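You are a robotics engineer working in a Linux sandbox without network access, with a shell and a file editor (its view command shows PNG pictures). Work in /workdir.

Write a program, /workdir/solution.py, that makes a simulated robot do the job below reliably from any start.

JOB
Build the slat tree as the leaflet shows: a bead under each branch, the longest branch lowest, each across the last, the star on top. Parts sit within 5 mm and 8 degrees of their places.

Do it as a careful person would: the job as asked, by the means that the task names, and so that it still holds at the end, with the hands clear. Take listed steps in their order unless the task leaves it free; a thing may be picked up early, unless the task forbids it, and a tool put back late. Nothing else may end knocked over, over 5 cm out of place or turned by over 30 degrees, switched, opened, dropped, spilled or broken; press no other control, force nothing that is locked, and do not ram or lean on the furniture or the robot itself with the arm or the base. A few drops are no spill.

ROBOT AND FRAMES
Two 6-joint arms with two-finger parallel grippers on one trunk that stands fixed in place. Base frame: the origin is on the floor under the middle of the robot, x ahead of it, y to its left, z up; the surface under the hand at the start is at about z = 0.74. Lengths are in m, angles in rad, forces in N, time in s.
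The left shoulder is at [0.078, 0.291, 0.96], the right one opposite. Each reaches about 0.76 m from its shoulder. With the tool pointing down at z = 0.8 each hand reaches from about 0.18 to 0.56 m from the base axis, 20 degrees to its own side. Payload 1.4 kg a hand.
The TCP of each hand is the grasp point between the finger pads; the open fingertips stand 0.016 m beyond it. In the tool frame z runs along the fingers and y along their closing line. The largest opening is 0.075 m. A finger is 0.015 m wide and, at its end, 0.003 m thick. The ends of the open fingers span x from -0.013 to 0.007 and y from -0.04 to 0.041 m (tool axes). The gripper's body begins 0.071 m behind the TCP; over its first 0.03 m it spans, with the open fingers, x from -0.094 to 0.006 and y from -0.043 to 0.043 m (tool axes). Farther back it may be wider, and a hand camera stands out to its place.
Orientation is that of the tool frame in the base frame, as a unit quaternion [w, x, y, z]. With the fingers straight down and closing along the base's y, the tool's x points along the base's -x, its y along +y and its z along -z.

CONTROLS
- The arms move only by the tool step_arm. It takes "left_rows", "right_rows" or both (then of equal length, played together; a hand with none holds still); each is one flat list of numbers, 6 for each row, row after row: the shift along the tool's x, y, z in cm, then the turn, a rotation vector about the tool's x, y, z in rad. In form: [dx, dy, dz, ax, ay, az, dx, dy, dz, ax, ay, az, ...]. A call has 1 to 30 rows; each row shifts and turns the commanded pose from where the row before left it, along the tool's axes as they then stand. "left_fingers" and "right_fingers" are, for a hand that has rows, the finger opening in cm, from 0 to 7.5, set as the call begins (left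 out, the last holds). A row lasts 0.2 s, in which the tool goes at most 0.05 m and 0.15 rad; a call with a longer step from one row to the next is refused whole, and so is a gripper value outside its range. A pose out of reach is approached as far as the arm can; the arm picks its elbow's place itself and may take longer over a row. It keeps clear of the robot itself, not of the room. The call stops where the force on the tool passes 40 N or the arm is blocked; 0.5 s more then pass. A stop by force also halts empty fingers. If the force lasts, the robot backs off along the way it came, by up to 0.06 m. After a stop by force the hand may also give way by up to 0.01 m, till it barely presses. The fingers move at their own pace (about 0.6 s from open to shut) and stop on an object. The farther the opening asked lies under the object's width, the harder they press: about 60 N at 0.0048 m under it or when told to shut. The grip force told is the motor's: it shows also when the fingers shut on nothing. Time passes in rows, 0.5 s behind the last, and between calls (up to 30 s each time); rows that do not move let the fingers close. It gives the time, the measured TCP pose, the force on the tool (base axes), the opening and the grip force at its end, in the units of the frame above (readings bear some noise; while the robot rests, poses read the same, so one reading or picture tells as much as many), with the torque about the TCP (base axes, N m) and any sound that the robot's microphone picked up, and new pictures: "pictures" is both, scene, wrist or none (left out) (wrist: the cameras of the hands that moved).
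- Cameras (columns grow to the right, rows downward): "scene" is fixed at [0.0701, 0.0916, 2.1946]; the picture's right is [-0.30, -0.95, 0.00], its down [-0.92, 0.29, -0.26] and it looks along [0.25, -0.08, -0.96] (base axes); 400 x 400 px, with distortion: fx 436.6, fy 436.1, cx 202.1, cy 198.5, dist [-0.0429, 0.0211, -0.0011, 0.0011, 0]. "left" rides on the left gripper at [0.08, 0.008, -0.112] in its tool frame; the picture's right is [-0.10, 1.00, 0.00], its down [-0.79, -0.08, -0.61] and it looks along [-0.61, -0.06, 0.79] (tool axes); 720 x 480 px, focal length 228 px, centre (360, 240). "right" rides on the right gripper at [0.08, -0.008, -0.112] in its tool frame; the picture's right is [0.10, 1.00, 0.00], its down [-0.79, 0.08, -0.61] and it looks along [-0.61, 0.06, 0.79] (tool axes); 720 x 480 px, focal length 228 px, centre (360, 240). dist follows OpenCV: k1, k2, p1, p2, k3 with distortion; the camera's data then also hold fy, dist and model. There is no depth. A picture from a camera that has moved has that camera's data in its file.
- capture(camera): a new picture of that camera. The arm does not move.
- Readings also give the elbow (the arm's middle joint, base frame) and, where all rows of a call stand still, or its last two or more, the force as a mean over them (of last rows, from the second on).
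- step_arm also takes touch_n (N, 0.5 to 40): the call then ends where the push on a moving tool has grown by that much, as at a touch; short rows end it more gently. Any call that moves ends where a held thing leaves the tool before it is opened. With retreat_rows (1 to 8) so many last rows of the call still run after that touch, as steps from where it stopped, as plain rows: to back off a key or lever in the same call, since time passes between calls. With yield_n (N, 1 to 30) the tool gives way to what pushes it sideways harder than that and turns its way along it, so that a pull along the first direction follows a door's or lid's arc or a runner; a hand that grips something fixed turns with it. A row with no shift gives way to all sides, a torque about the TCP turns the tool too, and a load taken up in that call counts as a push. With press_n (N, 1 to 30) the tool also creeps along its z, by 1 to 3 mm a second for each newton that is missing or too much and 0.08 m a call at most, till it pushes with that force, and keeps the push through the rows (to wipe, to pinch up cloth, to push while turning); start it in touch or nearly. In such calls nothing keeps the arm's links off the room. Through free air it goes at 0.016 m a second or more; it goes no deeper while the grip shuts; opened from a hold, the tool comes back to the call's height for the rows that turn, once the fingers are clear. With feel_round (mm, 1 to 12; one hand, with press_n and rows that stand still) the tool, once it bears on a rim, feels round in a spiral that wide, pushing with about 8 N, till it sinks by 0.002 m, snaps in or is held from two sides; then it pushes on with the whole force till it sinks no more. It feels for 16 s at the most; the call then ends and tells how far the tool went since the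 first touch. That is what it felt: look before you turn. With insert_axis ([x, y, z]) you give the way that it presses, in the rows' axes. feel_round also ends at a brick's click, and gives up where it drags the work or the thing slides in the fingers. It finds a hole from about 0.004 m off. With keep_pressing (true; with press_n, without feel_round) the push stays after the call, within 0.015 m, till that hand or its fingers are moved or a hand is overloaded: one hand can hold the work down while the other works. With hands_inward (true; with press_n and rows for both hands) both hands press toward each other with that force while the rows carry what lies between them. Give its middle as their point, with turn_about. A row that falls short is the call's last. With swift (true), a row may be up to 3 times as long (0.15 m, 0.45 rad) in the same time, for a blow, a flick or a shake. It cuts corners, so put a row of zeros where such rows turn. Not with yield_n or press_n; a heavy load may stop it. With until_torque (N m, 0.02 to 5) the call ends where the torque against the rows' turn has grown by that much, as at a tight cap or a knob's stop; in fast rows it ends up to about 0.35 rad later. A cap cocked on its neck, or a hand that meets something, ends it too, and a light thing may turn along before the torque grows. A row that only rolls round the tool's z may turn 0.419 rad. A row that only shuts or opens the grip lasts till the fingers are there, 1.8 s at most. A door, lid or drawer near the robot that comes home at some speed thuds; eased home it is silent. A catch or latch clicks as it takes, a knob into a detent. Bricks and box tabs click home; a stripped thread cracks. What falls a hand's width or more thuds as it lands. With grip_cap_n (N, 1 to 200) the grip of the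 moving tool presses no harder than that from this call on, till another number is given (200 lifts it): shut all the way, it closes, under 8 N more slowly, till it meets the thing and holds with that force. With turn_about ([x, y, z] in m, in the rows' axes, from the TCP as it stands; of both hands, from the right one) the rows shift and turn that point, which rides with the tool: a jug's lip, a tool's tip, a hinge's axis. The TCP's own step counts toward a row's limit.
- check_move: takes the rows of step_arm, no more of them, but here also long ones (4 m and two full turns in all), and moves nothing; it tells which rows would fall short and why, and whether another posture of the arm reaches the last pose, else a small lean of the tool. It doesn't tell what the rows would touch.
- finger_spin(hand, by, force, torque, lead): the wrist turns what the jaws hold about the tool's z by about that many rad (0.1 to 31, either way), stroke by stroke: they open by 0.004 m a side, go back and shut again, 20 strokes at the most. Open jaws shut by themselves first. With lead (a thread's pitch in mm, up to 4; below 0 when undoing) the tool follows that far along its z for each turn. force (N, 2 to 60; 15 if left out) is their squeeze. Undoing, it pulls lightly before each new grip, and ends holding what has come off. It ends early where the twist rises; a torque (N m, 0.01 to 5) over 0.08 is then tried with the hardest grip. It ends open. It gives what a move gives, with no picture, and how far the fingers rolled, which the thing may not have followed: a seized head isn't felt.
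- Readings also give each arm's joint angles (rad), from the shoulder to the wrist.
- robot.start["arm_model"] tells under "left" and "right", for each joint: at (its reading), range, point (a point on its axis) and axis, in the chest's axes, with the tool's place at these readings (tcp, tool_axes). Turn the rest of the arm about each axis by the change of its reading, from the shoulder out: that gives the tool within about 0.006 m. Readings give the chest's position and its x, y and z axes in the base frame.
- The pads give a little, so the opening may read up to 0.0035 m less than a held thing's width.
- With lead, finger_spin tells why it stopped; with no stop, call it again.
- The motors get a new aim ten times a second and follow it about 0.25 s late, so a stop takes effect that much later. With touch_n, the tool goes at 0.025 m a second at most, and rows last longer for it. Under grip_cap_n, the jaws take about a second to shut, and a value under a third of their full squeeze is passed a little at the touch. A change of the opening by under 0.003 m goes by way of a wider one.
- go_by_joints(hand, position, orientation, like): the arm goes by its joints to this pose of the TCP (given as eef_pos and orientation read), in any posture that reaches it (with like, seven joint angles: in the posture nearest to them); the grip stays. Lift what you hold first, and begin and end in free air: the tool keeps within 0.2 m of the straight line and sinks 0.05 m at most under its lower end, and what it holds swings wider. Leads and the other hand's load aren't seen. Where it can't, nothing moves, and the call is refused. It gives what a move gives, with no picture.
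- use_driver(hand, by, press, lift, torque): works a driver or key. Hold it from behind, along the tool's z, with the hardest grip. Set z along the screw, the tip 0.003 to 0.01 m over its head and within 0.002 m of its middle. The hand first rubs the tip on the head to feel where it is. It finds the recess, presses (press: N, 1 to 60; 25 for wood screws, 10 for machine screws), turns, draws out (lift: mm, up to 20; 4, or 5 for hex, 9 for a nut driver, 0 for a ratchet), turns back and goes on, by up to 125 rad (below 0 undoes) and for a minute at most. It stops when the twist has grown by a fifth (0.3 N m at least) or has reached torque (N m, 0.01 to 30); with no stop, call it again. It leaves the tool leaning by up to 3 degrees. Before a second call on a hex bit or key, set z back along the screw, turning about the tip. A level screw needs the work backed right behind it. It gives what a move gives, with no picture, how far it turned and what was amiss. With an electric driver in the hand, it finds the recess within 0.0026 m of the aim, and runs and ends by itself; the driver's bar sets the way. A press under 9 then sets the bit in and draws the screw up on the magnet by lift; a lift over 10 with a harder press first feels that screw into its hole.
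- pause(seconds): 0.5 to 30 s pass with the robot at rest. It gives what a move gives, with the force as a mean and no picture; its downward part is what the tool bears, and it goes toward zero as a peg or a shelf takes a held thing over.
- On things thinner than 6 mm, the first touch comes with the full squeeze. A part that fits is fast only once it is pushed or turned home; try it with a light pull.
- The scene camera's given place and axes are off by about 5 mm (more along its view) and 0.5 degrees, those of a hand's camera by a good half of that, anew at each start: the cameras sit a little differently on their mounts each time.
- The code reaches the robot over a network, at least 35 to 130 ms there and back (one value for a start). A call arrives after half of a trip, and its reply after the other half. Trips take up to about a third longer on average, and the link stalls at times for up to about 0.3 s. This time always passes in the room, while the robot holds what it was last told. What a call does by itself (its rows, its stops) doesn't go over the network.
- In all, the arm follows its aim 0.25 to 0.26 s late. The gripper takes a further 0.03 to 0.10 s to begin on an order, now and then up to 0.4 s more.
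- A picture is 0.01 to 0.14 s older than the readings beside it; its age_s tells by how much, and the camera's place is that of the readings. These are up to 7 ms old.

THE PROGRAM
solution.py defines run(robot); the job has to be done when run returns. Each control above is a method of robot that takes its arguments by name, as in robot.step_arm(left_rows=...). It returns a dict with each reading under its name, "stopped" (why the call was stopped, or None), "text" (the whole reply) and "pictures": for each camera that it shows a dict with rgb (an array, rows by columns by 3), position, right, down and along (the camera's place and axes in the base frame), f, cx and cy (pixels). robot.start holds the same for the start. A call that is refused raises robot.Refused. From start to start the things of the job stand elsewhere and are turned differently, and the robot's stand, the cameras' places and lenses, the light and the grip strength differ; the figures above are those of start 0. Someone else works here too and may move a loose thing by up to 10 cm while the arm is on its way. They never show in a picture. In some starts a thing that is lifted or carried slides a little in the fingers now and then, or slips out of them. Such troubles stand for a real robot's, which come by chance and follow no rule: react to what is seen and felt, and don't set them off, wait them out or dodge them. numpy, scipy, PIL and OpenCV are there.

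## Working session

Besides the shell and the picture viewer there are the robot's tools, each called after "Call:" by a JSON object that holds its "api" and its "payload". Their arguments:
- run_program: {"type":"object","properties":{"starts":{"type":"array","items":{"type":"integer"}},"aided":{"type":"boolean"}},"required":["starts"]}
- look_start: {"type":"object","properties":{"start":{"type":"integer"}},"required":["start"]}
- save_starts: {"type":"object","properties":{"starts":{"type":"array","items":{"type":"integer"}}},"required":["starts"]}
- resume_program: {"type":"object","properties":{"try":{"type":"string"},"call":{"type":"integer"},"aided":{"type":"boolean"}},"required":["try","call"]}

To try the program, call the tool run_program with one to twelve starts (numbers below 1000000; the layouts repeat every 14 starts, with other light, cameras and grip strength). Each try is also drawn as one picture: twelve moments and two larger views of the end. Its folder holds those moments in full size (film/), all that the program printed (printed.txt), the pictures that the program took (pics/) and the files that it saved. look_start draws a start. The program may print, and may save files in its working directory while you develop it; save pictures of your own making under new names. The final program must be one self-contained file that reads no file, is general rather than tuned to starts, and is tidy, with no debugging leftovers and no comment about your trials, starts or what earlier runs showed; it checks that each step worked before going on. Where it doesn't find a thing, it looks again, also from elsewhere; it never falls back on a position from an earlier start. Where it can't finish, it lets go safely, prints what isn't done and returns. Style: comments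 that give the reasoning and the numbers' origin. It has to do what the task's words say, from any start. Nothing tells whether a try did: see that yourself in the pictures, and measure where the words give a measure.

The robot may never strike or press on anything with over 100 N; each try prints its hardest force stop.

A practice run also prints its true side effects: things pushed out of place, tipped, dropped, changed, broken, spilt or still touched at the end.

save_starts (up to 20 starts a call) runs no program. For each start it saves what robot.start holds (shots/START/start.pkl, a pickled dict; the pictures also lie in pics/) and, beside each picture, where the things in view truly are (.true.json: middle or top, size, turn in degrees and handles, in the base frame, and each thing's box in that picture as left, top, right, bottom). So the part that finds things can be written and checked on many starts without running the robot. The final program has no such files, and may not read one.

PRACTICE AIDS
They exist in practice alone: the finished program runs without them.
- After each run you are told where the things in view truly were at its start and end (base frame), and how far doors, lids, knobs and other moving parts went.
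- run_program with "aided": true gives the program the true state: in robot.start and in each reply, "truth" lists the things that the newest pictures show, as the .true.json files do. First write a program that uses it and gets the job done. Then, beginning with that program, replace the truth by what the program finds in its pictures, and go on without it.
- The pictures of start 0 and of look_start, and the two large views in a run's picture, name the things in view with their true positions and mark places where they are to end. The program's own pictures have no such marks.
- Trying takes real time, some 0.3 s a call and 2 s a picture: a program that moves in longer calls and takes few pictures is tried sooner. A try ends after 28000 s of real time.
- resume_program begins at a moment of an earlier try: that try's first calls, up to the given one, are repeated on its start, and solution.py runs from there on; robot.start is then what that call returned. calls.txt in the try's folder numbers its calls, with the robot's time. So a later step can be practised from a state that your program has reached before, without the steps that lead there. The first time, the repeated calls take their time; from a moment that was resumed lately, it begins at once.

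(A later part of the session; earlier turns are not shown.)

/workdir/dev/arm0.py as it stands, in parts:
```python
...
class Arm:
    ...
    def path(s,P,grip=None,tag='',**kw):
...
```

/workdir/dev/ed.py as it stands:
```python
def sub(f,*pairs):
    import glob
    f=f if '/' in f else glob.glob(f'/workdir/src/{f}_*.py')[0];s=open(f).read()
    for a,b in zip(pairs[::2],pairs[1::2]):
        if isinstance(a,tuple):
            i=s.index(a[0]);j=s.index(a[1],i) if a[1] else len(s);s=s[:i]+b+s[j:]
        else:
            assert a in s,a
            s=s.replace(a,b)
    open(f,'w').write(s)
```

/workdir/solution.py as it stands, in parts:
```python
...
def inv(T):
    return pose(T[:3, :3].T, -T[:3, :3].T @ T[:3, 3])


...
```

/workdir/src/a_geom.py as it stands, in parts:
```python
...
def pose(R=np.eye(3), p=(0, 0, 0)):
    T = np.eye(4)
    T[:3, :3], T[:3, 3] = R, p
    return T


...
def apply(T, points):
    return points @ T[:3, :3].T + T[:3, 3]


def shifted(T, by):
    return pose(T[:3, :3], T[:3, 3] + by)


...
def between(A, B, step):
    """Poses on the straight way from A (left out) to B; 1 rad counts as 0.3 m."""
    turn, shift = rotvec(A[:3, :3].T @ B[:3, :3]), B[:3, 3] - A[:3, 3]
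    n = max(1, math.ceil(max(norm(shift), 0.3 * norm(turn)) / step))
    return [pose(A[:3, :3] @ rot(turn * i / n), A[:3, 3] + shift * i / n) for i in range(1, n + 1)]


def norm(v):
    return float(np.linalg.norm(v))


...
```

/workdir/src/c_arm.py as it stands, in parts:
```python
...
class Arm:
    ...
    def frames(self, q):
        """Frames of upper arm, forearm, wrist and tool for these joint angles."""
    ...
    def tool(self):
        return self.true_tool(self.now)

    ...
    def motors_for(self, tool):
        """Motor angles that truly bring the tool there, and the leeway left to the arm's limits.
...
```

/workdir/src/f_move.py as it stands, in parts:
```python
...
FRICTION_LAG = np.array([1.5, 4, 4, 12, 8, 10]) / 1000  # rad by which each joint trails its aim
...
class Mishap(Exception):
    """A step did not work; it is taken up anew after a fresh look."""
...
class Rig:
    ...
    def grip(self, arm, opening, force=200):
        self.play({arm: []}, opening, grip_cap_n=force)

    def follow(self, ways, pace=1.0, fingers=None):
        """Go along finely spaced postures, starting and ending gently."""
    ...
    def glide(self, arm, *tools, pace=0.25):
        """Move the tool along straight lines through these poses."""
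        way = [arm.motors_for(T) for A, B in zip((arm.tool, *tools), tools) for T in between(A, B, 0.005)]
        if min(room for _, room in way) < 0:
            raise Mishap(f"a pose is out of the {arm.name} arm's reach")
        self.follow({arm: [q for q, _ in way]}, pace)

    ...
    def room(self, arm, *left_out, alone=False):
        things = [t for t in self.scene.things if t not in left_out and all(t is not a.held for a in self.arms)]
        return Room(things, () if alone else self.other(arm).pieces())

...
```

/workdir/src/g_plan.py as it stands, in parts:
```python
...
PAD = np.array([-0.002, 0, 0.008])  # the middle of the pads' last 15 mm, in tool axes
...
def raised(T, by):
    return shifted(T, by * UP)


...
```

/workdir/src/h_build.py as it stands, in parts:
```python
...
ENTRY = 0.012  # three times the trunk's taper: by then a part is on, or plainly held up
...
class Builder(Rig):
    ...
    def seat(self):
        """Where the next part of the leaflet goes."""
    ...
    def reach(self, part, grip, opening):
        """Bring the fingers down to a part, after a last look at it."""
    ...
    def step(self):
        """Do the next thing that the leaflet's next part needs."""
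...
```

```bash
cd /workdir; python3 - <<'E'
import sys;sys.path.insert(0,'dev')
from ed import sub
sub('c',"        picture = start[\"pictures\"][name]\n","        self.trim = np.zeros(3)  # by how much the tool has to be aimed beyond its goal hereabouts\n        picture = start[\"pictures\"][name]\n")
sub('f',
"                aim = arm.frames(q + FRICTION_LAG * arm.heading)[-1]\n                step, aims[arm] = inv(aims[arm]) @ aim, aim\n",
"                aim = shifted(arm.frames(q + FRICTION_LAG * arm.heading)[-1], arm.trim)\n                step, aims[arm] = inv(aims[arm]) @ aim, aim\n                arm.trim *= math.exp(-norm(step[:3, 3]) / 0.25)  # 0.25 m away, it says little\n",
"FRICTION_LAG = np.array([1.5, 4, 4, 12, 8, 10])","FRICTION_LAG = np.array([1.5, 4.5, 3, 10, 9, 9])",
("    def glide(self","    def room(self"),
'''    def glide(self, arm, *tools, pace=0.25):
        """Move the tool along straight lines through these poses."""
        way = [arm.motors_for(T) for A, B in zip((arm.tool, *tools), tools) for T in between(A, B, 0.005)]
        if way[-1][1] < 0:
            raise Mishap(f"a pose is out of the {arm.name} arm's reach")
        self.follow({arm: [q for q, leeway in way if leeway >= 0]}, pace)

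    def correct(self, arm, miss):
        """Learn from a miss in free air: half of it is a steady offset, the rest is chance."""
        arm.trim = np.clip(arm.trim - miss / 2, -0.009, 0.009)

    def settle(self, arm, tool):
        """Take up what friction and sag leave, till the pads are within 1.7 mm of their place."""
        for _ in range(4):
            miss = apply(arm.tool, PAD) - apply(tool, PAD)
            LOG('settle', miss * 1e3)
            if norm(miss) < 0.0017:
                return
            self.correct(arm, miss)
            self.glide(arm, tool)

''')
sub('h',"self.settle(arm, self.reach(part, grip, opening), PAD)","self.settle(arm, self.reach(part, grip, opening))",
"self.settle(arm, raised(tool, 0.01), PAD)","self.settle(arm, raised(tool, 0.01))",
"                break\n        self.glide(grip.arm, grip.tool(seat.pose(local, seat.slide - ENTRY))","                break\n            self.correct(grip.arm, shift)\n        self.glide(grip.arm, grip.tool(seat.pose(local, seat.slide - ENTRY))")
E
grep -A8 'MISHAP' runs/011_start21/log.txt | cut -c1-200;grep -B2 'MISHAP' runs/011_start21/log.txt | cut -c1-200; grep -h 'HEARD\|NO WATCH' runs/011_*/log.txt; grep -A5 '\] push' runs/011_start21/log.txt runs/011_start19/log.txt -h | cut -c1-200; sed -n 1,14p runs/011_start16/log.txt | cut -c1-200
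```

```text
[168 57s] MISHAP the bead is no longer where it was
[172 58s] sighted bead 0.7617 True [ 479.3  -165.29  748.13] 32.8701 [0. 0. 1.]
[172 58s] search 
[172 60s] take bead right 42.0 0.6229
[175 60s] before bead 0.86/62 d[0.9 4.3 0.3] tilt 0.0/0 yaw 32.9/177 z0.748
[176 60s] settle [0.44 1.08 0.35]
[177 60s] width 0.0241 0.027
[179 60s] held bead 0.89/29 d[2.1 6.1 0.4] tilt 2.7/0 yaw 32.9/175 z0.78
[179 60s] in hand 1 [-1.79 -1.21  1.39] [ 0.25  1.98 -0.23]
[160 56s] take bead left 42.0 0.6267
[168 57s] before bead 0.00/65 d[-74.4  42.2  -0.4] tilt 0.0/0 yaw 54.7/177 z0.748
[168 57s] MISHAP the bead is no longer where it was
[418 87s] push 48 mm branch left
[422 88s] before branch 0.94/90 d[-0.8  5.6  0.6] tilt 0.0/0 yaw 26.9/26 z0.746
[423 88s] settle [-0.66  2.68  1.91]
[424 88s] settle [-0.77  1.7   1.  ]
[425 88s] settle [-0.75  1.71  0.9 ]
[427 88s] tip down [0.42 0.57 4.18] [-13.    0.9   4.2]
--
[432 88s] push 48 mm branch left
[435 88s] before branch 0.96/89 d[ 0.9  6.7 -0.6] tilt 0.0/0 yaw 32.5/31 z0.746
[436 88s] settle [-0.23  1.88  1.49]
[437 88s] settle [-0.49  1.94  0.17]
[438 88s] settle [-0.82  2.96 -0.67]
[440 88s] tip down [0.09 1.01 3.51] [-14.8   1.2   3.8]
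--
[445 89s] push 48 mm branch left
[448 89s] before branch 0.94/84 d[ 0.1  5.2 -0.6] tilt 0.0/0 yaw 32.6/31 z0.746
[449 89s] settle [0.18 2.75 1.71]
[450 89s] settle [-1.96  2.74 -2.52]
[451 89s] settle [0.48 2.27 0.91]
[453 89s] tip down [1.78 1.76 3.18] [-14.3  -0.2   3.8]
--
[157 37s] push 158 mm branch left
[160 37s] before branch 0.66/210 d[4.3 5.6 0.1] tilt 0.0/0 yaw 113.8/-66 z0.746
[161 37s] settle [ 0.91 -0.04  3.76]
[162 37s] settle [0.54 0.41 3.35]
[163 37s] settle [0.52 0.49 3.35]
[165 37s] tip down [ 0.83 -0.2   2.81] [-6.3 -1.6  2.5]
--
[170 39s] push 158 mm branch left
[173 39s] before branch 0.85/222 d[ 2.3  4.6 -0.4] tilt 0.0/0 yaw 121.9/-58 z0.746
[174 39s] settle [0.38 1.38 1.95]
[175 39s] settle [ 2.06 -0.25  2.59]
[176 39s] settle [1.69 0.23 1.05]
[178 39s] tip down [1.51 0.08 3.68] [-12.6  -2.4   3. ]
--
[183 40s] push 158 mm branch left
[186 40s] before branch 0.86/193 d[ 0.5  4.  -0.3] tilt 0.0/0 yaw 116.2/-64 z0.746
[187 40s] settle [-0.14  1.68  1.21]
[188 40s] settle [ 0.76 -0.34 -0.26]
[189 40s] tip down [ 1.88 -0.49  2.24] [-5.3 -0.4  4.7]
[190 40s] pulled [4.58 0.93 5.87] [-8.7  1.8  3. ] goal [687.59 199.49 747.  ] 115.775
--
[194 42s] push 158 mm branch left
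[197 42s] before branch 0.82/220 d[ 1.8  4.1 -0.3] tilt 0.0/0 yaw 105.2/-75 z0.746
[198 42s] settle [0.35 0.72 2.01]
[199 42s] settle [0.34 0.74 1.55]
[200 42s] settle [-0.13 -0.23  1.17]
[201 42s] tip down [-0.53 -1.01  1.24] [0.2 0.2 2. ]
[28 23s] search 
[34 24s] sighted star 0.7959 True [ 598.41 -346.5   768.72] 38.0413 [0. 0. 1.]
[34 24s] sighted bead 0.6711 False [608.56   0.67 753.5 ] 21.3376 [0. 1. 0.]
[34 24s] sighted bead 0.5845 False [ 613.05 -236.49  753.5 ] -178.5043 [0. 1. 0.]
[34 24s] sighted bead 0.5575 False [ 615.06 -204.09  753.5 ] 151.484 [0. 1. 0.]
[34 24s] sighted bead 0.551 False [ 565.34 -231.95  753.5 ] -168.4374 [0. 1. 0.]
[34 24s] search 
[38 24s] search 
[42 25s] search 
[44 25s] search 
[46 25s] sighted bead 0.6224 False [ 626.63 -169.54  753.5 ] -134.196 [0. 1. 0.]
[46 25s] search 
[48 25s] search 
[50 26s] sighted bead 0.648 False [ 619.73 -190.08  753.5 ] 39.1083 [0. 1. 0.]
```

```bash
cd /workdir && cat build.sh && wc -l src/*.py && ls runs | tail -5
```

```text
#!/bin/bash
# build.sh [dev files...]: src + dev extras -> solution.py
cd /workdir; cat src/*.py "$@" > solution.py; python3 -m py_compile solution.py
  141 src/a_geom.py
  120 src/b_parts.py
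  217 src/c_arm.py
  348 src/d_see.py
  175 src/e_scene.py
  254 src/f_move.py
  306 src/g_plan.py
  322 src/h_build.py
 1883 total
012_start15
013_start15
014_start15
015_start19
016_start19
```

```bash
cd /workdir && cat src/a_geom.py src/b_parts.py src/c_arm.py
```

```text
import heapq
import math
from collections import namedtuple
from contextlib import suppress
from functools import cached_property
from itertools import islice, product, takewhile

import cv2
import numpy as np
from scipy.spatial import ConvexHull
from scipy.spatial.distance import cdist
from scipy.spatial.transform import Rotation

# ---------------------------------------------------------------- geometry

DEG = math.pi / 180
UP = np.array([0.0, 0.0, 1.0])


def rot_x(a):
    c, s = math.cos(a), math.sin(a)
    return np.array([[1, 0, 0], [0, c, -s], [0, s, c]])


def rot_y(a):
    c, s = math.cos(a), math.sin(a)
    return np.array([[c, 0, s], [0, 1, 0], [-s, 0, c]])


def rot_z(a):
    c, s = math.cos(a), math.sin(a)
    return np.array([[c, -s, 0], [s, c, 0], [0, 0, 1]])


def rot(vector):
    return cv2.Rodrigues(np.array(vector, float))[0]


def rotvec(R):
    return Rotation.from_matrix(R).as_rotvec()


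def pose(R=np.eye(3), p=(0, 0, 0)):
    T = np.eye(4)
    T[:3, :3], T[:3, 3] = R, p
    return T


def inv(T):
    return pose(T[:3, :3].T, -T[:3, :3].T @ T[:3, 3])


def apply(T, points):
    return points @ T[:3, :3].T + T[:3, 3]


def shifted(T, by):
    return pose(T[:3, :3], T[:3, 3] + by)


def nudge(x):
    """The pose for six numbers: a rotation vector, then a shift."""
    return pose(rot(x[:3]), x[3:])


def twists(T):
    """Turns about a pose's axes and shifts along them, as turns and shifts about the base's origin."""
    R, (x, y, z) = T[:3, :3], T[:3, 3]
    out = np.zeros((6, 6))
    out[:3, :3] = out[3:, 3:] = R
    out[3:, :3] = np.array([[0, -z, y], [z, 0, -x], [-y, x, 0]]) @ R
    return out


def between(A, B, step):
    """Poses on the straight way from A (left out) to B; 1 rad counts as 0.3 m."""
    turn, shift = rotvec(A[:3, :3].T @ B[:3, :3]), B[:3, 3] - A[:3, 3]
    n = max(1, math.ceil(max(norm(shift), 0.3 * norm(turn)) / step))
    return [pose(A[:3, :3] @ rot(turn * i / n), A[:3, 3] + shift * i / n) for i in range(1, n + 1)]


def norm(v):
    return float(np.linalg.norm(v))


def wrap(a, period=2 * math.pi):
    return (a + period / 2) % period - period / 2


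def yaw_of(T):
    return math.atan2(T[1, 0], T[0, 0])


def ramp(x, low, high):
    return np.clip((x - low) / (high - low), 0, 1)


def hand_axes(yaw, lean):
    """Tool axes with a level closing line; the fingers point down and, by lean, toward yaw."""
    return rot_z(yaw) @ rot_y(math.pi - lean)


def box(xs, ys, zs):
    return np.array(list(product(xs, ys, zs)), float)


def circle(radius, z, n=24):
    a = np.arange(n) * 2 * math.pi / n
    return np.c_[radius * np.cos(a), radius * np.sin(a), np.full(n, z)]


class Solid:
    """A convex piece. It gives outlines, hides things from a camera and tells clearances."""

    def __init__(self, *corners):
        self.corners = np.vstack(corners)
        hull = ConvexHull(self.corners)
        planes = np.unique(hull.equations.round(6), axis=0)
        self.normals, self.offsets = planes[:, :3], planes[:, 3]
        self.middle = self.corners.mean(0)
        self.radius = np.linalg.norm(self.corners - self.middle, axis=1).max()
        gap = 0.005 if np.ptp(self.corners, axis=0).min() < 0.04 else 0.02
        edges = {tuple(sorted((s[i], s[i - 1]))) for s in hull.simplices for i in range(3)}
        dots = np.vstack([np.linspace(a, b, 2 + int(norm(a - b) / gap))
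                          for a, b in self.corners[sorted(edges)]])
        self.dots = dots[np.unique((dots / gap).round(), axis=0, return_index=True)[1]]

    def clearance(self, points):
        """Least distance of the points from the solid (never too large; 0.05 m at most)."""
        near = points[((points - self.middle) ** 2).sum(1) < (self.radius + 0.05) ** 2]
        return (near @ self.normals.T + self.offsets).max(1).min(initial=0.05)

    def hides(self, eye, points, grow):
        """Which points the solid, grown by a margin, hides from the eye."""
        height = self.normals @ eye + self.offsets - grow
        slope = (points - eye) @ self.normals.T + 1e-12
        cross = -height / slope
        enter = np.where(slope < 0, cross, 0).max(1).clip(0)
        return enter < np.where(slope > 0, cross, 1).min(1).clip(max=1)


# ---------------------------------------------------------------- the kit
# All sizes are the kit's own, in m, measured in close pictures of its parts.

TABLE_Z = 0.74
TRAY_HALF, TRAY_FLOOR, TRAY_RIM = (0.15, 0.13), 0.004, 0.014
STAND_RADIUS, STAND_HEIGHT, STAND_DEPTH = 0.0625, 0.036, 0.028
TRUNK_LENGTH, TRUNK_WIDTH = 0.237, 0.010
BEAD_WIDTH, BEAD_HEIGHT = 0.027, 0.016
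BRANCH_WIDTH, BRANCH_HEIGHT, BRANCH_POINT = 0.024, 0.012, 0.011
BRANCH_LENGTHS = (0.180, 0.158, 0.136, 0.114, 0.092, 0.070, 0.048)
STAR_HEIGHT, STAR_WIDTH, STAR_DEPTH = 0.062, 0.014, 0.013


class Shape:
    """A part's form about its middle, z up as in the finished tree.

    rims: level rings on its top, as (corners, colour inside). rests: the ways in
    which it can lie, as (turn, height of the middle), the usual one first.
    period: the turn about z after which it looks the same.
    """

    def __init__(self, kind, solids, width=0.0, height=0.0, rests=(), period=0.0, rims=(), length=0.0):
        self.kind, self.solids, self.width, self.height = kind, solids, width, height
        self.rests, self.period, self.rims, self.length = rests, period, rims, length
        self.corners = np.vstack([s.corners for s in solids])
        self.dots = np.vstack([s.dots for s in solids])
        self.name = f"{length * 1000:.0f} mm branch" if kind == "branch" else kind

    def pieces(self, T):
        return [(solid, T) for solid in self.solids]


def square(side, z):
    return box((-side / 2, side / 2), (-side / 2, side / 2), [z])


def branch_shape(length):
    x, y, z = length / 2, BRANCH_WIDTH / 2, BRANCH_HEIGHT / 2
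    slat = Solid(box((-x, x), [0], (-z, z)), box((BRANCH_POINT - x, x - BRANCH_POINT), (-y, y), (-z, z)))
    return Shape("branch", [slat], BRANCH_WIDTH, BRANCH_HEIGHT, [(np.eye(3), z), (rot_x(90 * DEG), y)],
                 math.pi, [(square(0.0105, z), "dark")], length)


def star_solids():
    """Five points (radii 29 and 14 mm, 33 mm up) on a round socket (24 mm wide, 18 mm high)."""
    foot = -STAR_HEIGHT / 2
    kite = np.array([[r * math.sin(a), y, r * math.cos(a)] for y in (-STAR_WIDTH / 2, STAR_WIDTH / 2)
                     for r, a in ((0.029, 0), (0.014, 36 * DEG), (0.014, -36 * DEG), (0, 0))])
    points = [Solid(kite @ rot_y(72 * DEG * k) + (foot + 0.033) * UP) for k in range(5)]
    return points + [Solid(circle(0.012, foot), circle(0.012, foot + 0.018))]


STAND = Shape("stand", [Solid(*(circle(STAND_RADIUS, z * STAND_HEIGHT) for z in (-0.5, 0.5)))],
              2 * STAND_RADIUS, STAND_HEIGHT, [(np.eye(3), STAND_HEIGHT / 2)], math.pi / 2,
              [(circle(0.0603, STAND_HEIGHT / 2, 48), "light"), (square(0.0105, STAND_HEIGHT / 2 - 0.001), "dark")])
# Both ends of the trunk taper to half its width over their last 4 mm.
TRUNK = Shape("trunk", [Solid(*(square(side * TRUNK_WIDTH, end * (TRUNK_LENGTH / 2 - back))
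                                for end in (-1, 1) for side, back in ((0.5, 0), (1, 0.004))))],
              TRUNK_WIDTH, TRUNK_LENGTH, [(rot_y(90 * DEG), TRUNK_WIDTH / 2)], math.pi / 2)
BEAD = Shape("bead", [Solid(*(circle(math.sqrt(BEAD_WIDTH ** 2 / 4 - z * z), z)
                              for z in np.linspace(-0.5, 0.5, 7) * BEAD_HEIGHT))],
             BEAD_WIDTH, BEAD_HEIGHT, [(np.eye(3), BEAD_HEIGHT / 2), (rot_x(90 * DEG), BEAD_WIDTH / 2)],
             0.0, [(circle(0.0075, BEAD_HEIGHT / 2), "dark")])
BRANCHES = [branch_shape(length) for length in BRANCH_LENGTHS]
STAR = Shape("star", star_solids(), STAR_WIDTH, STAR_HEIGHT,
             [(np.eye(3), STAR_HEIGHT / 2), (rot_x(96.5 * DEG), 0.0105)], math.pi)
# The leaflet's order: stand, trunk, then a bead and a branch seven times, then the star.
STACK = [shape for branch in BRANCHES for shape in (BEAD, branch)] + [STAR]
KIT = [STAND, TRUNK] + STACK


class Estimate:
    """A pose that a fit may change: a first guess, and how far off it may be (rad, m, own axes).

    With a parent (the hand that holds a part, the trunk that bears it) it rides on that.
    """

    parent = None

    def expect(self, local, spread=np.zeros(6)):
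        self.guess, self.spread, self.x = local, np.array(spread, float), np.zeros(6)
        self.update()
        return self

    def update(self):
        self.local = self.guess @ nudge(self.x * self.spread)

    @property
    def T(self):
        return self.parent.T @ self.local if self.parent else self.local

    def levers(self):
        """For each estimate that it depends on, how that one's numbers move it."""
        return {self: twists(self.T) * self.spread, **(self.parent.levers() if self.parent else {})}


class Part(Estimate):
    def __init__(self, shape, local, parent=None):
        self.shape, self.parent = shape, parent
        self.expect(local)

    def attach(self, parent):
        T, self.parent = self.T, parent
        self.expect(inv(parent.T) @ T if parent else T)

    def loosen(self, shift, turn, rise=0.0, tilt=0.0):
        """Let a fit move it: level shift, turn about the vertical, rise and tilt."""
        vertical = np.arange(3) == abs(self.T[2, :3]).argmax()
        spread = np.r_[np.where(vertical, turn, tilt), np.where(vertical, rise, shift)]
        spread[2] *= self.shape.period > 0
        return self.expect(self.local, spread)

    @property
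    def xy(self):
        return self.T[:2, 3]

    def pieces(self):
        return self.shape.pieces(self.T)


# ---------------------------------------------------------------- the arms

JOINTS = [0, 1, 3, 4, 5, 6]  # of the seven readings, the third belongs to no real joint
# Link sizes, as arm_model gives them: the two shoulder axes lie 0.02 m apart, then come
# upper arm, forearm, the wrist's link and the TCP's place from the wrist's last two axes.
SHOULDER, UPPER_ARM, FOREARM, WRIST = 0.02, 0.264, np.array([0.245, 0, 0.06]), 0.074
TCP_OFFSET = np.array([0.044, 0, 0.1663])
STRAIGHT = math.atan2(FOREARM[2], FOREARM[0])  # the elbow's reading at full stretch
LINK_MASSES = (1.2, 1.0, 0.45, 0.4, 0.6)  # rough, in kg: the calibration scales their effect
LINK_SOLIDS = (Solid(box((-0.035, 0.035), (-0.045, 0.045), (0, 0.30))),
               Solid(box((-0.03, 0.28), (-0.04, 0.04), (0.025, 0.095))),
               Solid(box((-0.03, 0.105), (-0.035, 0.035), (-0.03, 0.10))))
# Gripper body (the task's figures), wrist motor, and the camera with its rod, in tool axes.
HAND_SOLIDS = [Solid(box((-0.094, 0.006), (-0.05, 0.05), (-0.101, -0.071))),
               Solid(box((-0.09, -0.014), (-0.03, 0.03), (-0.17, -0.10)))]
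CAMERA_SOLIDS = [Solid(box((-0.012, 0.012), (-0.02, 0.02), (-0.022, 0)) @ rot_y(38 * DEG) + [0.08, 0, -0.112]),
                 Solid(box((-0.014, 0.08), (-0.012, 0.012), (-0.135, -0.118)))]
# A fingertip's outline as its camera sees it; y counts outward from the pad.
FINGER_LINE = np.array([[5.5, 19.6, -40], [5.5, 7.7, -11.6], [5.5, 2.8, 15.7],
                        [5.5, 0.45, 15.7], [-9.0, 0.45, 15.7], [-39.0, 0.45, -30]]) / 1000
FINGER_SOLIDS = {side: [Solid(*(box((back, 0.0055), (0, side * thick), [z]) for back, thick, z in pair))
                        for pair in (((-0.009, 0.003, 0.0157), (-0.027, 0.008, -0.012)),
                                     ((-0.027, 0.008, -0.012), (-0.052, 0.024, -0.05)),
                                     ((-0.052, 0.024, -0.05), (-0.094, 0.036, -0.074)))]
                 for side in (-1, 1)}
# The robot's own chest: the shelf that bears both arms, and the scene camera's mast on it.
CHEST = Shape("chest", [Solid(box((-0.1, 0.164), (-0.43, 0.43), (0.79, 0.86))),
                        Solid(box((-0.1, 0.06), (-0.07, 0.07), (0.86, 1.5)))])

# What lies between the motors' readings and the true pose, as (usual value, spread): the
# joints' zeros; their give under gravity (per N m), play under gravity and give under
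# friction; the tilt of the arm's foot and the TCP's error in the middle of its workspace;
# the camera's seat. The spreads cover the task's "some millimetres and 2 to 6 degrees";
# the survey fits all of it anew.
ERRORS = {"zero": (np.zeros(6), np.array([0.4, 0.8, 0.8, 3, 2.5, 2.5]) * DEG),
          "sag": (np.array([0, 0.04, 0.06, 0.22, 0.03, 0]) * DEG, np.array([0, 0.03, 0.07, 0.12, 0.1, 0]) * DEG),
          "play": (np.array([0, 0, 0, 0.1, 0.13, 0]) * DEG, np.array([0, 0, 0, 0.08, 0.07, 0]) * DEG),
          "drag": (np.array([-0.1, -0.13, -0.12, -0.09, -0.2, -0.08]), np.full(6, 0.05)),
          "foot": (np.array([0, -0.9 * DEG, 0, 0, 0, 0]), np.r_[0.4 * DEG, 0.5 * DEG, 0, 0.002, 0.002, 0.001]),
          "camera": (np.zeros(6), np.repeat([0.25 * DEG, 0.003], 3))}
ERROR_MEAN, ERROR_SPREAD = (np.array([pair[i] for pair in ERRORS.values()]) for i in (0, 1))


def hand_pieces(tool, opening, camera=True):
    fingers = [(solid, shifted(tool, tool[:3, 1] * side * opening / 2))
               for side, solids in FINGER_SOLIDS.items() for solid in solids]
    return fingers + [(solid, tool) for solid in HAND_SOLIDS + CAMERA_SOLIDS * camera]


HAND_DOTS = np.vstack([apply(T, np.vstack([s.corners, s.dots[::4]])) for s, T in hand_pieces(np.eye(4), 0.06)])


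class Posture:
    """One reading of an arm, with all that its true pose depends on."""

    def __init__(self, arm, reply):
        w, x, y, z = reply[arm.name + "_orientation"]
        self.read = pose(Rotation.from_quat([x, y, z, w]).as_matrix(), reply[arm.name + "_eef_pos"])
        self.q = arm.solve(self.read)[0]
        self.opening = reply[arm.name + "_gripper_width"]
        self.force = np.array(reply[arm.name + "_contact_force"])
        self.lag = np.zeros(6)


class Arm:
    def __init__(self, name, start):
        self.name, self.side = name, 1 if name == "left" else -1
        model = start["arm_model"][name]
        self.limits = np.array(model["range"])[JOINTS]
        self.foot = np.array(start["chest position"]) + np.array(model["point"][0]) * [1, 1, 0]
        self.now = Posture(self, start)
        self.aim = self.now.read  # rows count from the commanded pose
        self.heading = np.zeros(6)  # from -1 to 1, the way that each joint last went
        self.trim = np.zeros(3)  # by how much the tool has to be aimed beyond its goal hereabouts
        picture = start["pictures"][name]
        axes = Rotation.from_matrix(np.array([picture[k] for k in ("right", "down", "along")]).T)
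        self.given_mount = inv(self.now.read) @ pose(axes.as_matrix(), picture["position"])
        self.middle = pose(hand_axes(0, 0), [0.35, 0.3 * self.side, 0.9])
        self.x = np.zeros(ERROR_MEAN.size)
        self.white = None
        self.held, self.width = None, 0.0
        self.update()

    def update(self):
        self.errors = dict(zip(ERRORS, ERROR_MEAN + ERROR_SPREAD * self.x.reshape(-1, 6)))
        self.tilt = pose(rot(self.errors["foot"][:3]), self.foot) @ pose(p=-self.foot)
        self.mount = self.given_mount @ nudge(self.errors["camera"])
        # Degrees at the wrist would be centimetres at the TCP, which is off by millimetres
        # only: so the readings hold a shift that makes up for them.
        q = self.solve(self.middle)[0]
        self.shift = self.errors["foot"][3:] + (self.middle - self.bent_frames(q)[-1])[:3, 3]
        levers = self.bent_levers(q, 0)
        self.shift_levers = np.eye(3, ERROR_MEAN.size, 27) - levers[3:] - np.cross(levers[:3].T, self.middle[:3, 3]).T

    def frames(self, q):
        """Frames of upper arm, forearm, wrist and tool for these joint angles."""
        R = rot_z(-self.side * q[0])
        upper = pose(R @ rot_y(q[1]), self.foot + SHOULDER * R[:, 0])
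        fore = upper @ pose(rot_y(q[2] - math.pi / 2), UPPER_ARM * UP)
        wrist = fore @ pose(rot_y(q[3]), FOREARM)
        R = rot_z(self.side * (q[4] - math.pi / 2)) @ rot_x(-self.side * q[5]) @ rot_y(math.pi / 2)
        return upper, fore, wrist, wrist @ pose(R, R @ TCP_OFFSET + [WRIST, 0, 0])

    def solve(self, tool):
        """Joint angles (elbow up) for a tool pose, and how much of the arm's length is to spare."""
        R = tool[:3, :3]
        x, y, z = tool[:3, 3] - R @ TCP_OFFSET - self.foot
        bearing = math.atan2(y, x)
        R = rot_z(-bearing) @ R
        pitch = math.pi / 2 + math.atan2(-R[0, 2], -R[2, 2])
        swing = math.asin(max(-1, min(1, R[1, 2])))
        R = (rot_y(pitch) @ rot_z(swing)).T @ R
        out, up = math.hypot(x, y) - SHOULDER - WRIST * math.cos(pitch), z + WRIST * math.sin(pitch)
        a, b, span = UPPER_ARM, norm(FOREARM), math.hypot(out, up)
        raised = math.atan2(up, out) + math.acos(min(1, (a * a + span * span - b * b) / (2 * a * span)))
        fore = (math.atan2(up - a * math.sin(raised), out - a * math.cos(raised))
                - math.atan2(FOREARM[2], FOREARM[0]))
        q = np.array([-self.side * bearing, math.pi / 2 - raised, raised - fore, pitch + fore,
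                      math.pi / 2 + self.side * swing, -self.side * math.atan2(R[2, 1], R[1, 1])])
        return q, a + b - span

    def gravity(self, q):
        """The torque of the arm's weight about each joint."""
        upper, fore, wrist, tool = self.frames(q)
        joints = [upper[:3, 3], fore[:3, 3], wrist[:3, 3], apply(tool, -TCP_OFFSET)]
        centres = np.array([(a + b) / 2 for a, b in zip(joints, joints[1:])]
                           + [joints[3] + d * tool[:3, 2] for d in (0.016, 0.076)])
        torque = np.zeros(6)
        for j, axis in enumerate([upper[:3, 1]] * 3 + [self.side * wrist[:3, 2]]):
            lever = np.dot(LINK_MASSES[j:], centres[j:] - joints[j])
            torque[j + 1] = 9.8 * (lever[0] * axis[1] - lever[1] * axis[0])
        return torque

    def slack(self, q):
        """True joint angles less the motors', at rest."""
        torque = self.gravity(q)
        return self.errors["zero"] + self.errors["sag"] * torque + self.errors["play"] * np.tanh(torque / 0.1)

    def bent_frames(self, q, lag=0):
        return [self.tilt @ T for T in self.frames(q + self.slack(q) + self.errors["drag"] * lag)]

    def outward(self, q):
        """The direction from the shoulder to the wrist."""
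        return rot_z(-self.side * q[0]) @ rot_y(q[1] + (q[2] - STRAIGHT) / 2)[:, 2]

    def true_frames(self, q, lag=0):
        """Where the links truly are at these motor angles.

        The joints bring the shift about in one linear step. Toward full stretch, where the
        elbow turns far for it, that step falls short by shift^2 / (4 * length to spare).
        """
        out, spare = self.outward(q), (UPPER_ARM + norm(FOREARM)) * (1 - math.cos((q[2] - STRAIGHT) / 2))
        shift = self.shift - out * (self.shift @ out) ** 2 / (4 * spare + 0.004)
        return [shifted(T, shift) for T in self.bent_frames(q, lag)]

    def true_tool(self, posture):
        return self.true_frames(posture.q, posture.lag)[-1]

    def bent_levers(self, q, lag):
        upper, fore, wrist, tool = self.bent_frames(q)
        knuckle, torque = apply(tool, -TCP_OFFSET), self.gravity(q)
        axes = np.array([-self.side * UP, upper[:3, 1], fore[:3, 1], wrist[:3, 1],
                         self.side * wrist[:3, 2], -self.side * tool[:3, 2]])
        points = [self.foot, upper[:3, 3], fore[:3, 3], wrist[:3, 3], knuckle, knuckle]
        blocks = [np.c_[axes, np.cross(points, axes)].T * k for k in (1, torque, np.tanh(torque / 0.1), lag)]
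        return np.hstack(blocks + [twists(pose(p=self.foot))[:, :3], np.zeros((6, 9))])

    def levers(self, posture):
        """How each of the errors moves the tool."""
        levers = self.bent_levers(posture.q, posture.lag)
        levers[3:] += self.shift_levers
        return levers * ERROR_SPREAD.ravel()

    @property
    def tool(self):
        return self.true_tool(self.now)

    def holds(self):
        """Whether the fingers are still held apart by what they took."""
        return bool(self.held) and self.now.opening > self.width / 2

    def motors_for(self, tool):
        """Motor angles that truly bring the tool there, and the leeway left to the arm's limits.

        Leeway is in rad; 1 mm of length to spare, or of distance from the arm itself, counts as 0.01 rad.
        """
        true, spare = self.solve(inv(self.tilt) @ tool)
        leeway = min(10 * spare, self.joint_room(true) + 0.03)  # the hard stops lie 0.03 rad beyond the ranges
        out = self.outward(true)
        along = self.shift @ out
        spare += along
        leeway = min(leeway, 10 * (spare - 1.05 * abs(along)))  # beyond that, a farther aim brings the hand back
        if leeway < 0:
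            return true, leeway
        short = (spare + 0.001 - math.sqrt((spare + 0.001) ** 2 - along ** 2)) / 2  # as in true_frames
        q = self.solve(inv(self.tilt) @ shifted(tool, short * out - self.shift))[0]
        q = q - self.slack(q)
        return q, min(leeway, self.joint_room(q), 10 * self.body_room(q) if tool[0, 3] < 0.33 else 1)

    def joint_room(self, q):
        return min((q - self.limits[:, 0]).min(), (self.limits[:, 1] - q).min())

    def body_room(self, q):
        """How much nearer the hand may come to the chest or its own arm; going by its readings, the robot halts there."""
        upper, fore, _, tool = self.frames(q)
        hand = apply(tool, HAND_DOTS)
        spine = np.vstack([np.linspace(self.foot - 0.08 * UP, self.foot, 3), np.linspace(upper[:3, 3], fore[:3, 3], 9)])
        # It keeps about 7 mm from the shelf and 55 mm from the axes of the arm's foot and upper arm.
        return min(CHEST.solids[0].clearance(hand) - 0.007, cdist(hand, spine).min() - 0.055)

    def pieces(self, q=None, load=True):
        """The arm's solids and those of what it holds, at these motor angles or as it stands."""
        *links, tool = self.true_frames(self.now.q if q is None else q)
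        held = self.held.shape.pieces(tool @ self.held.local) if load and self.held else []
        return list(zip(LINK_SOLIDS, links)) + hand_pieces(tool, self.now.opening) + held
```

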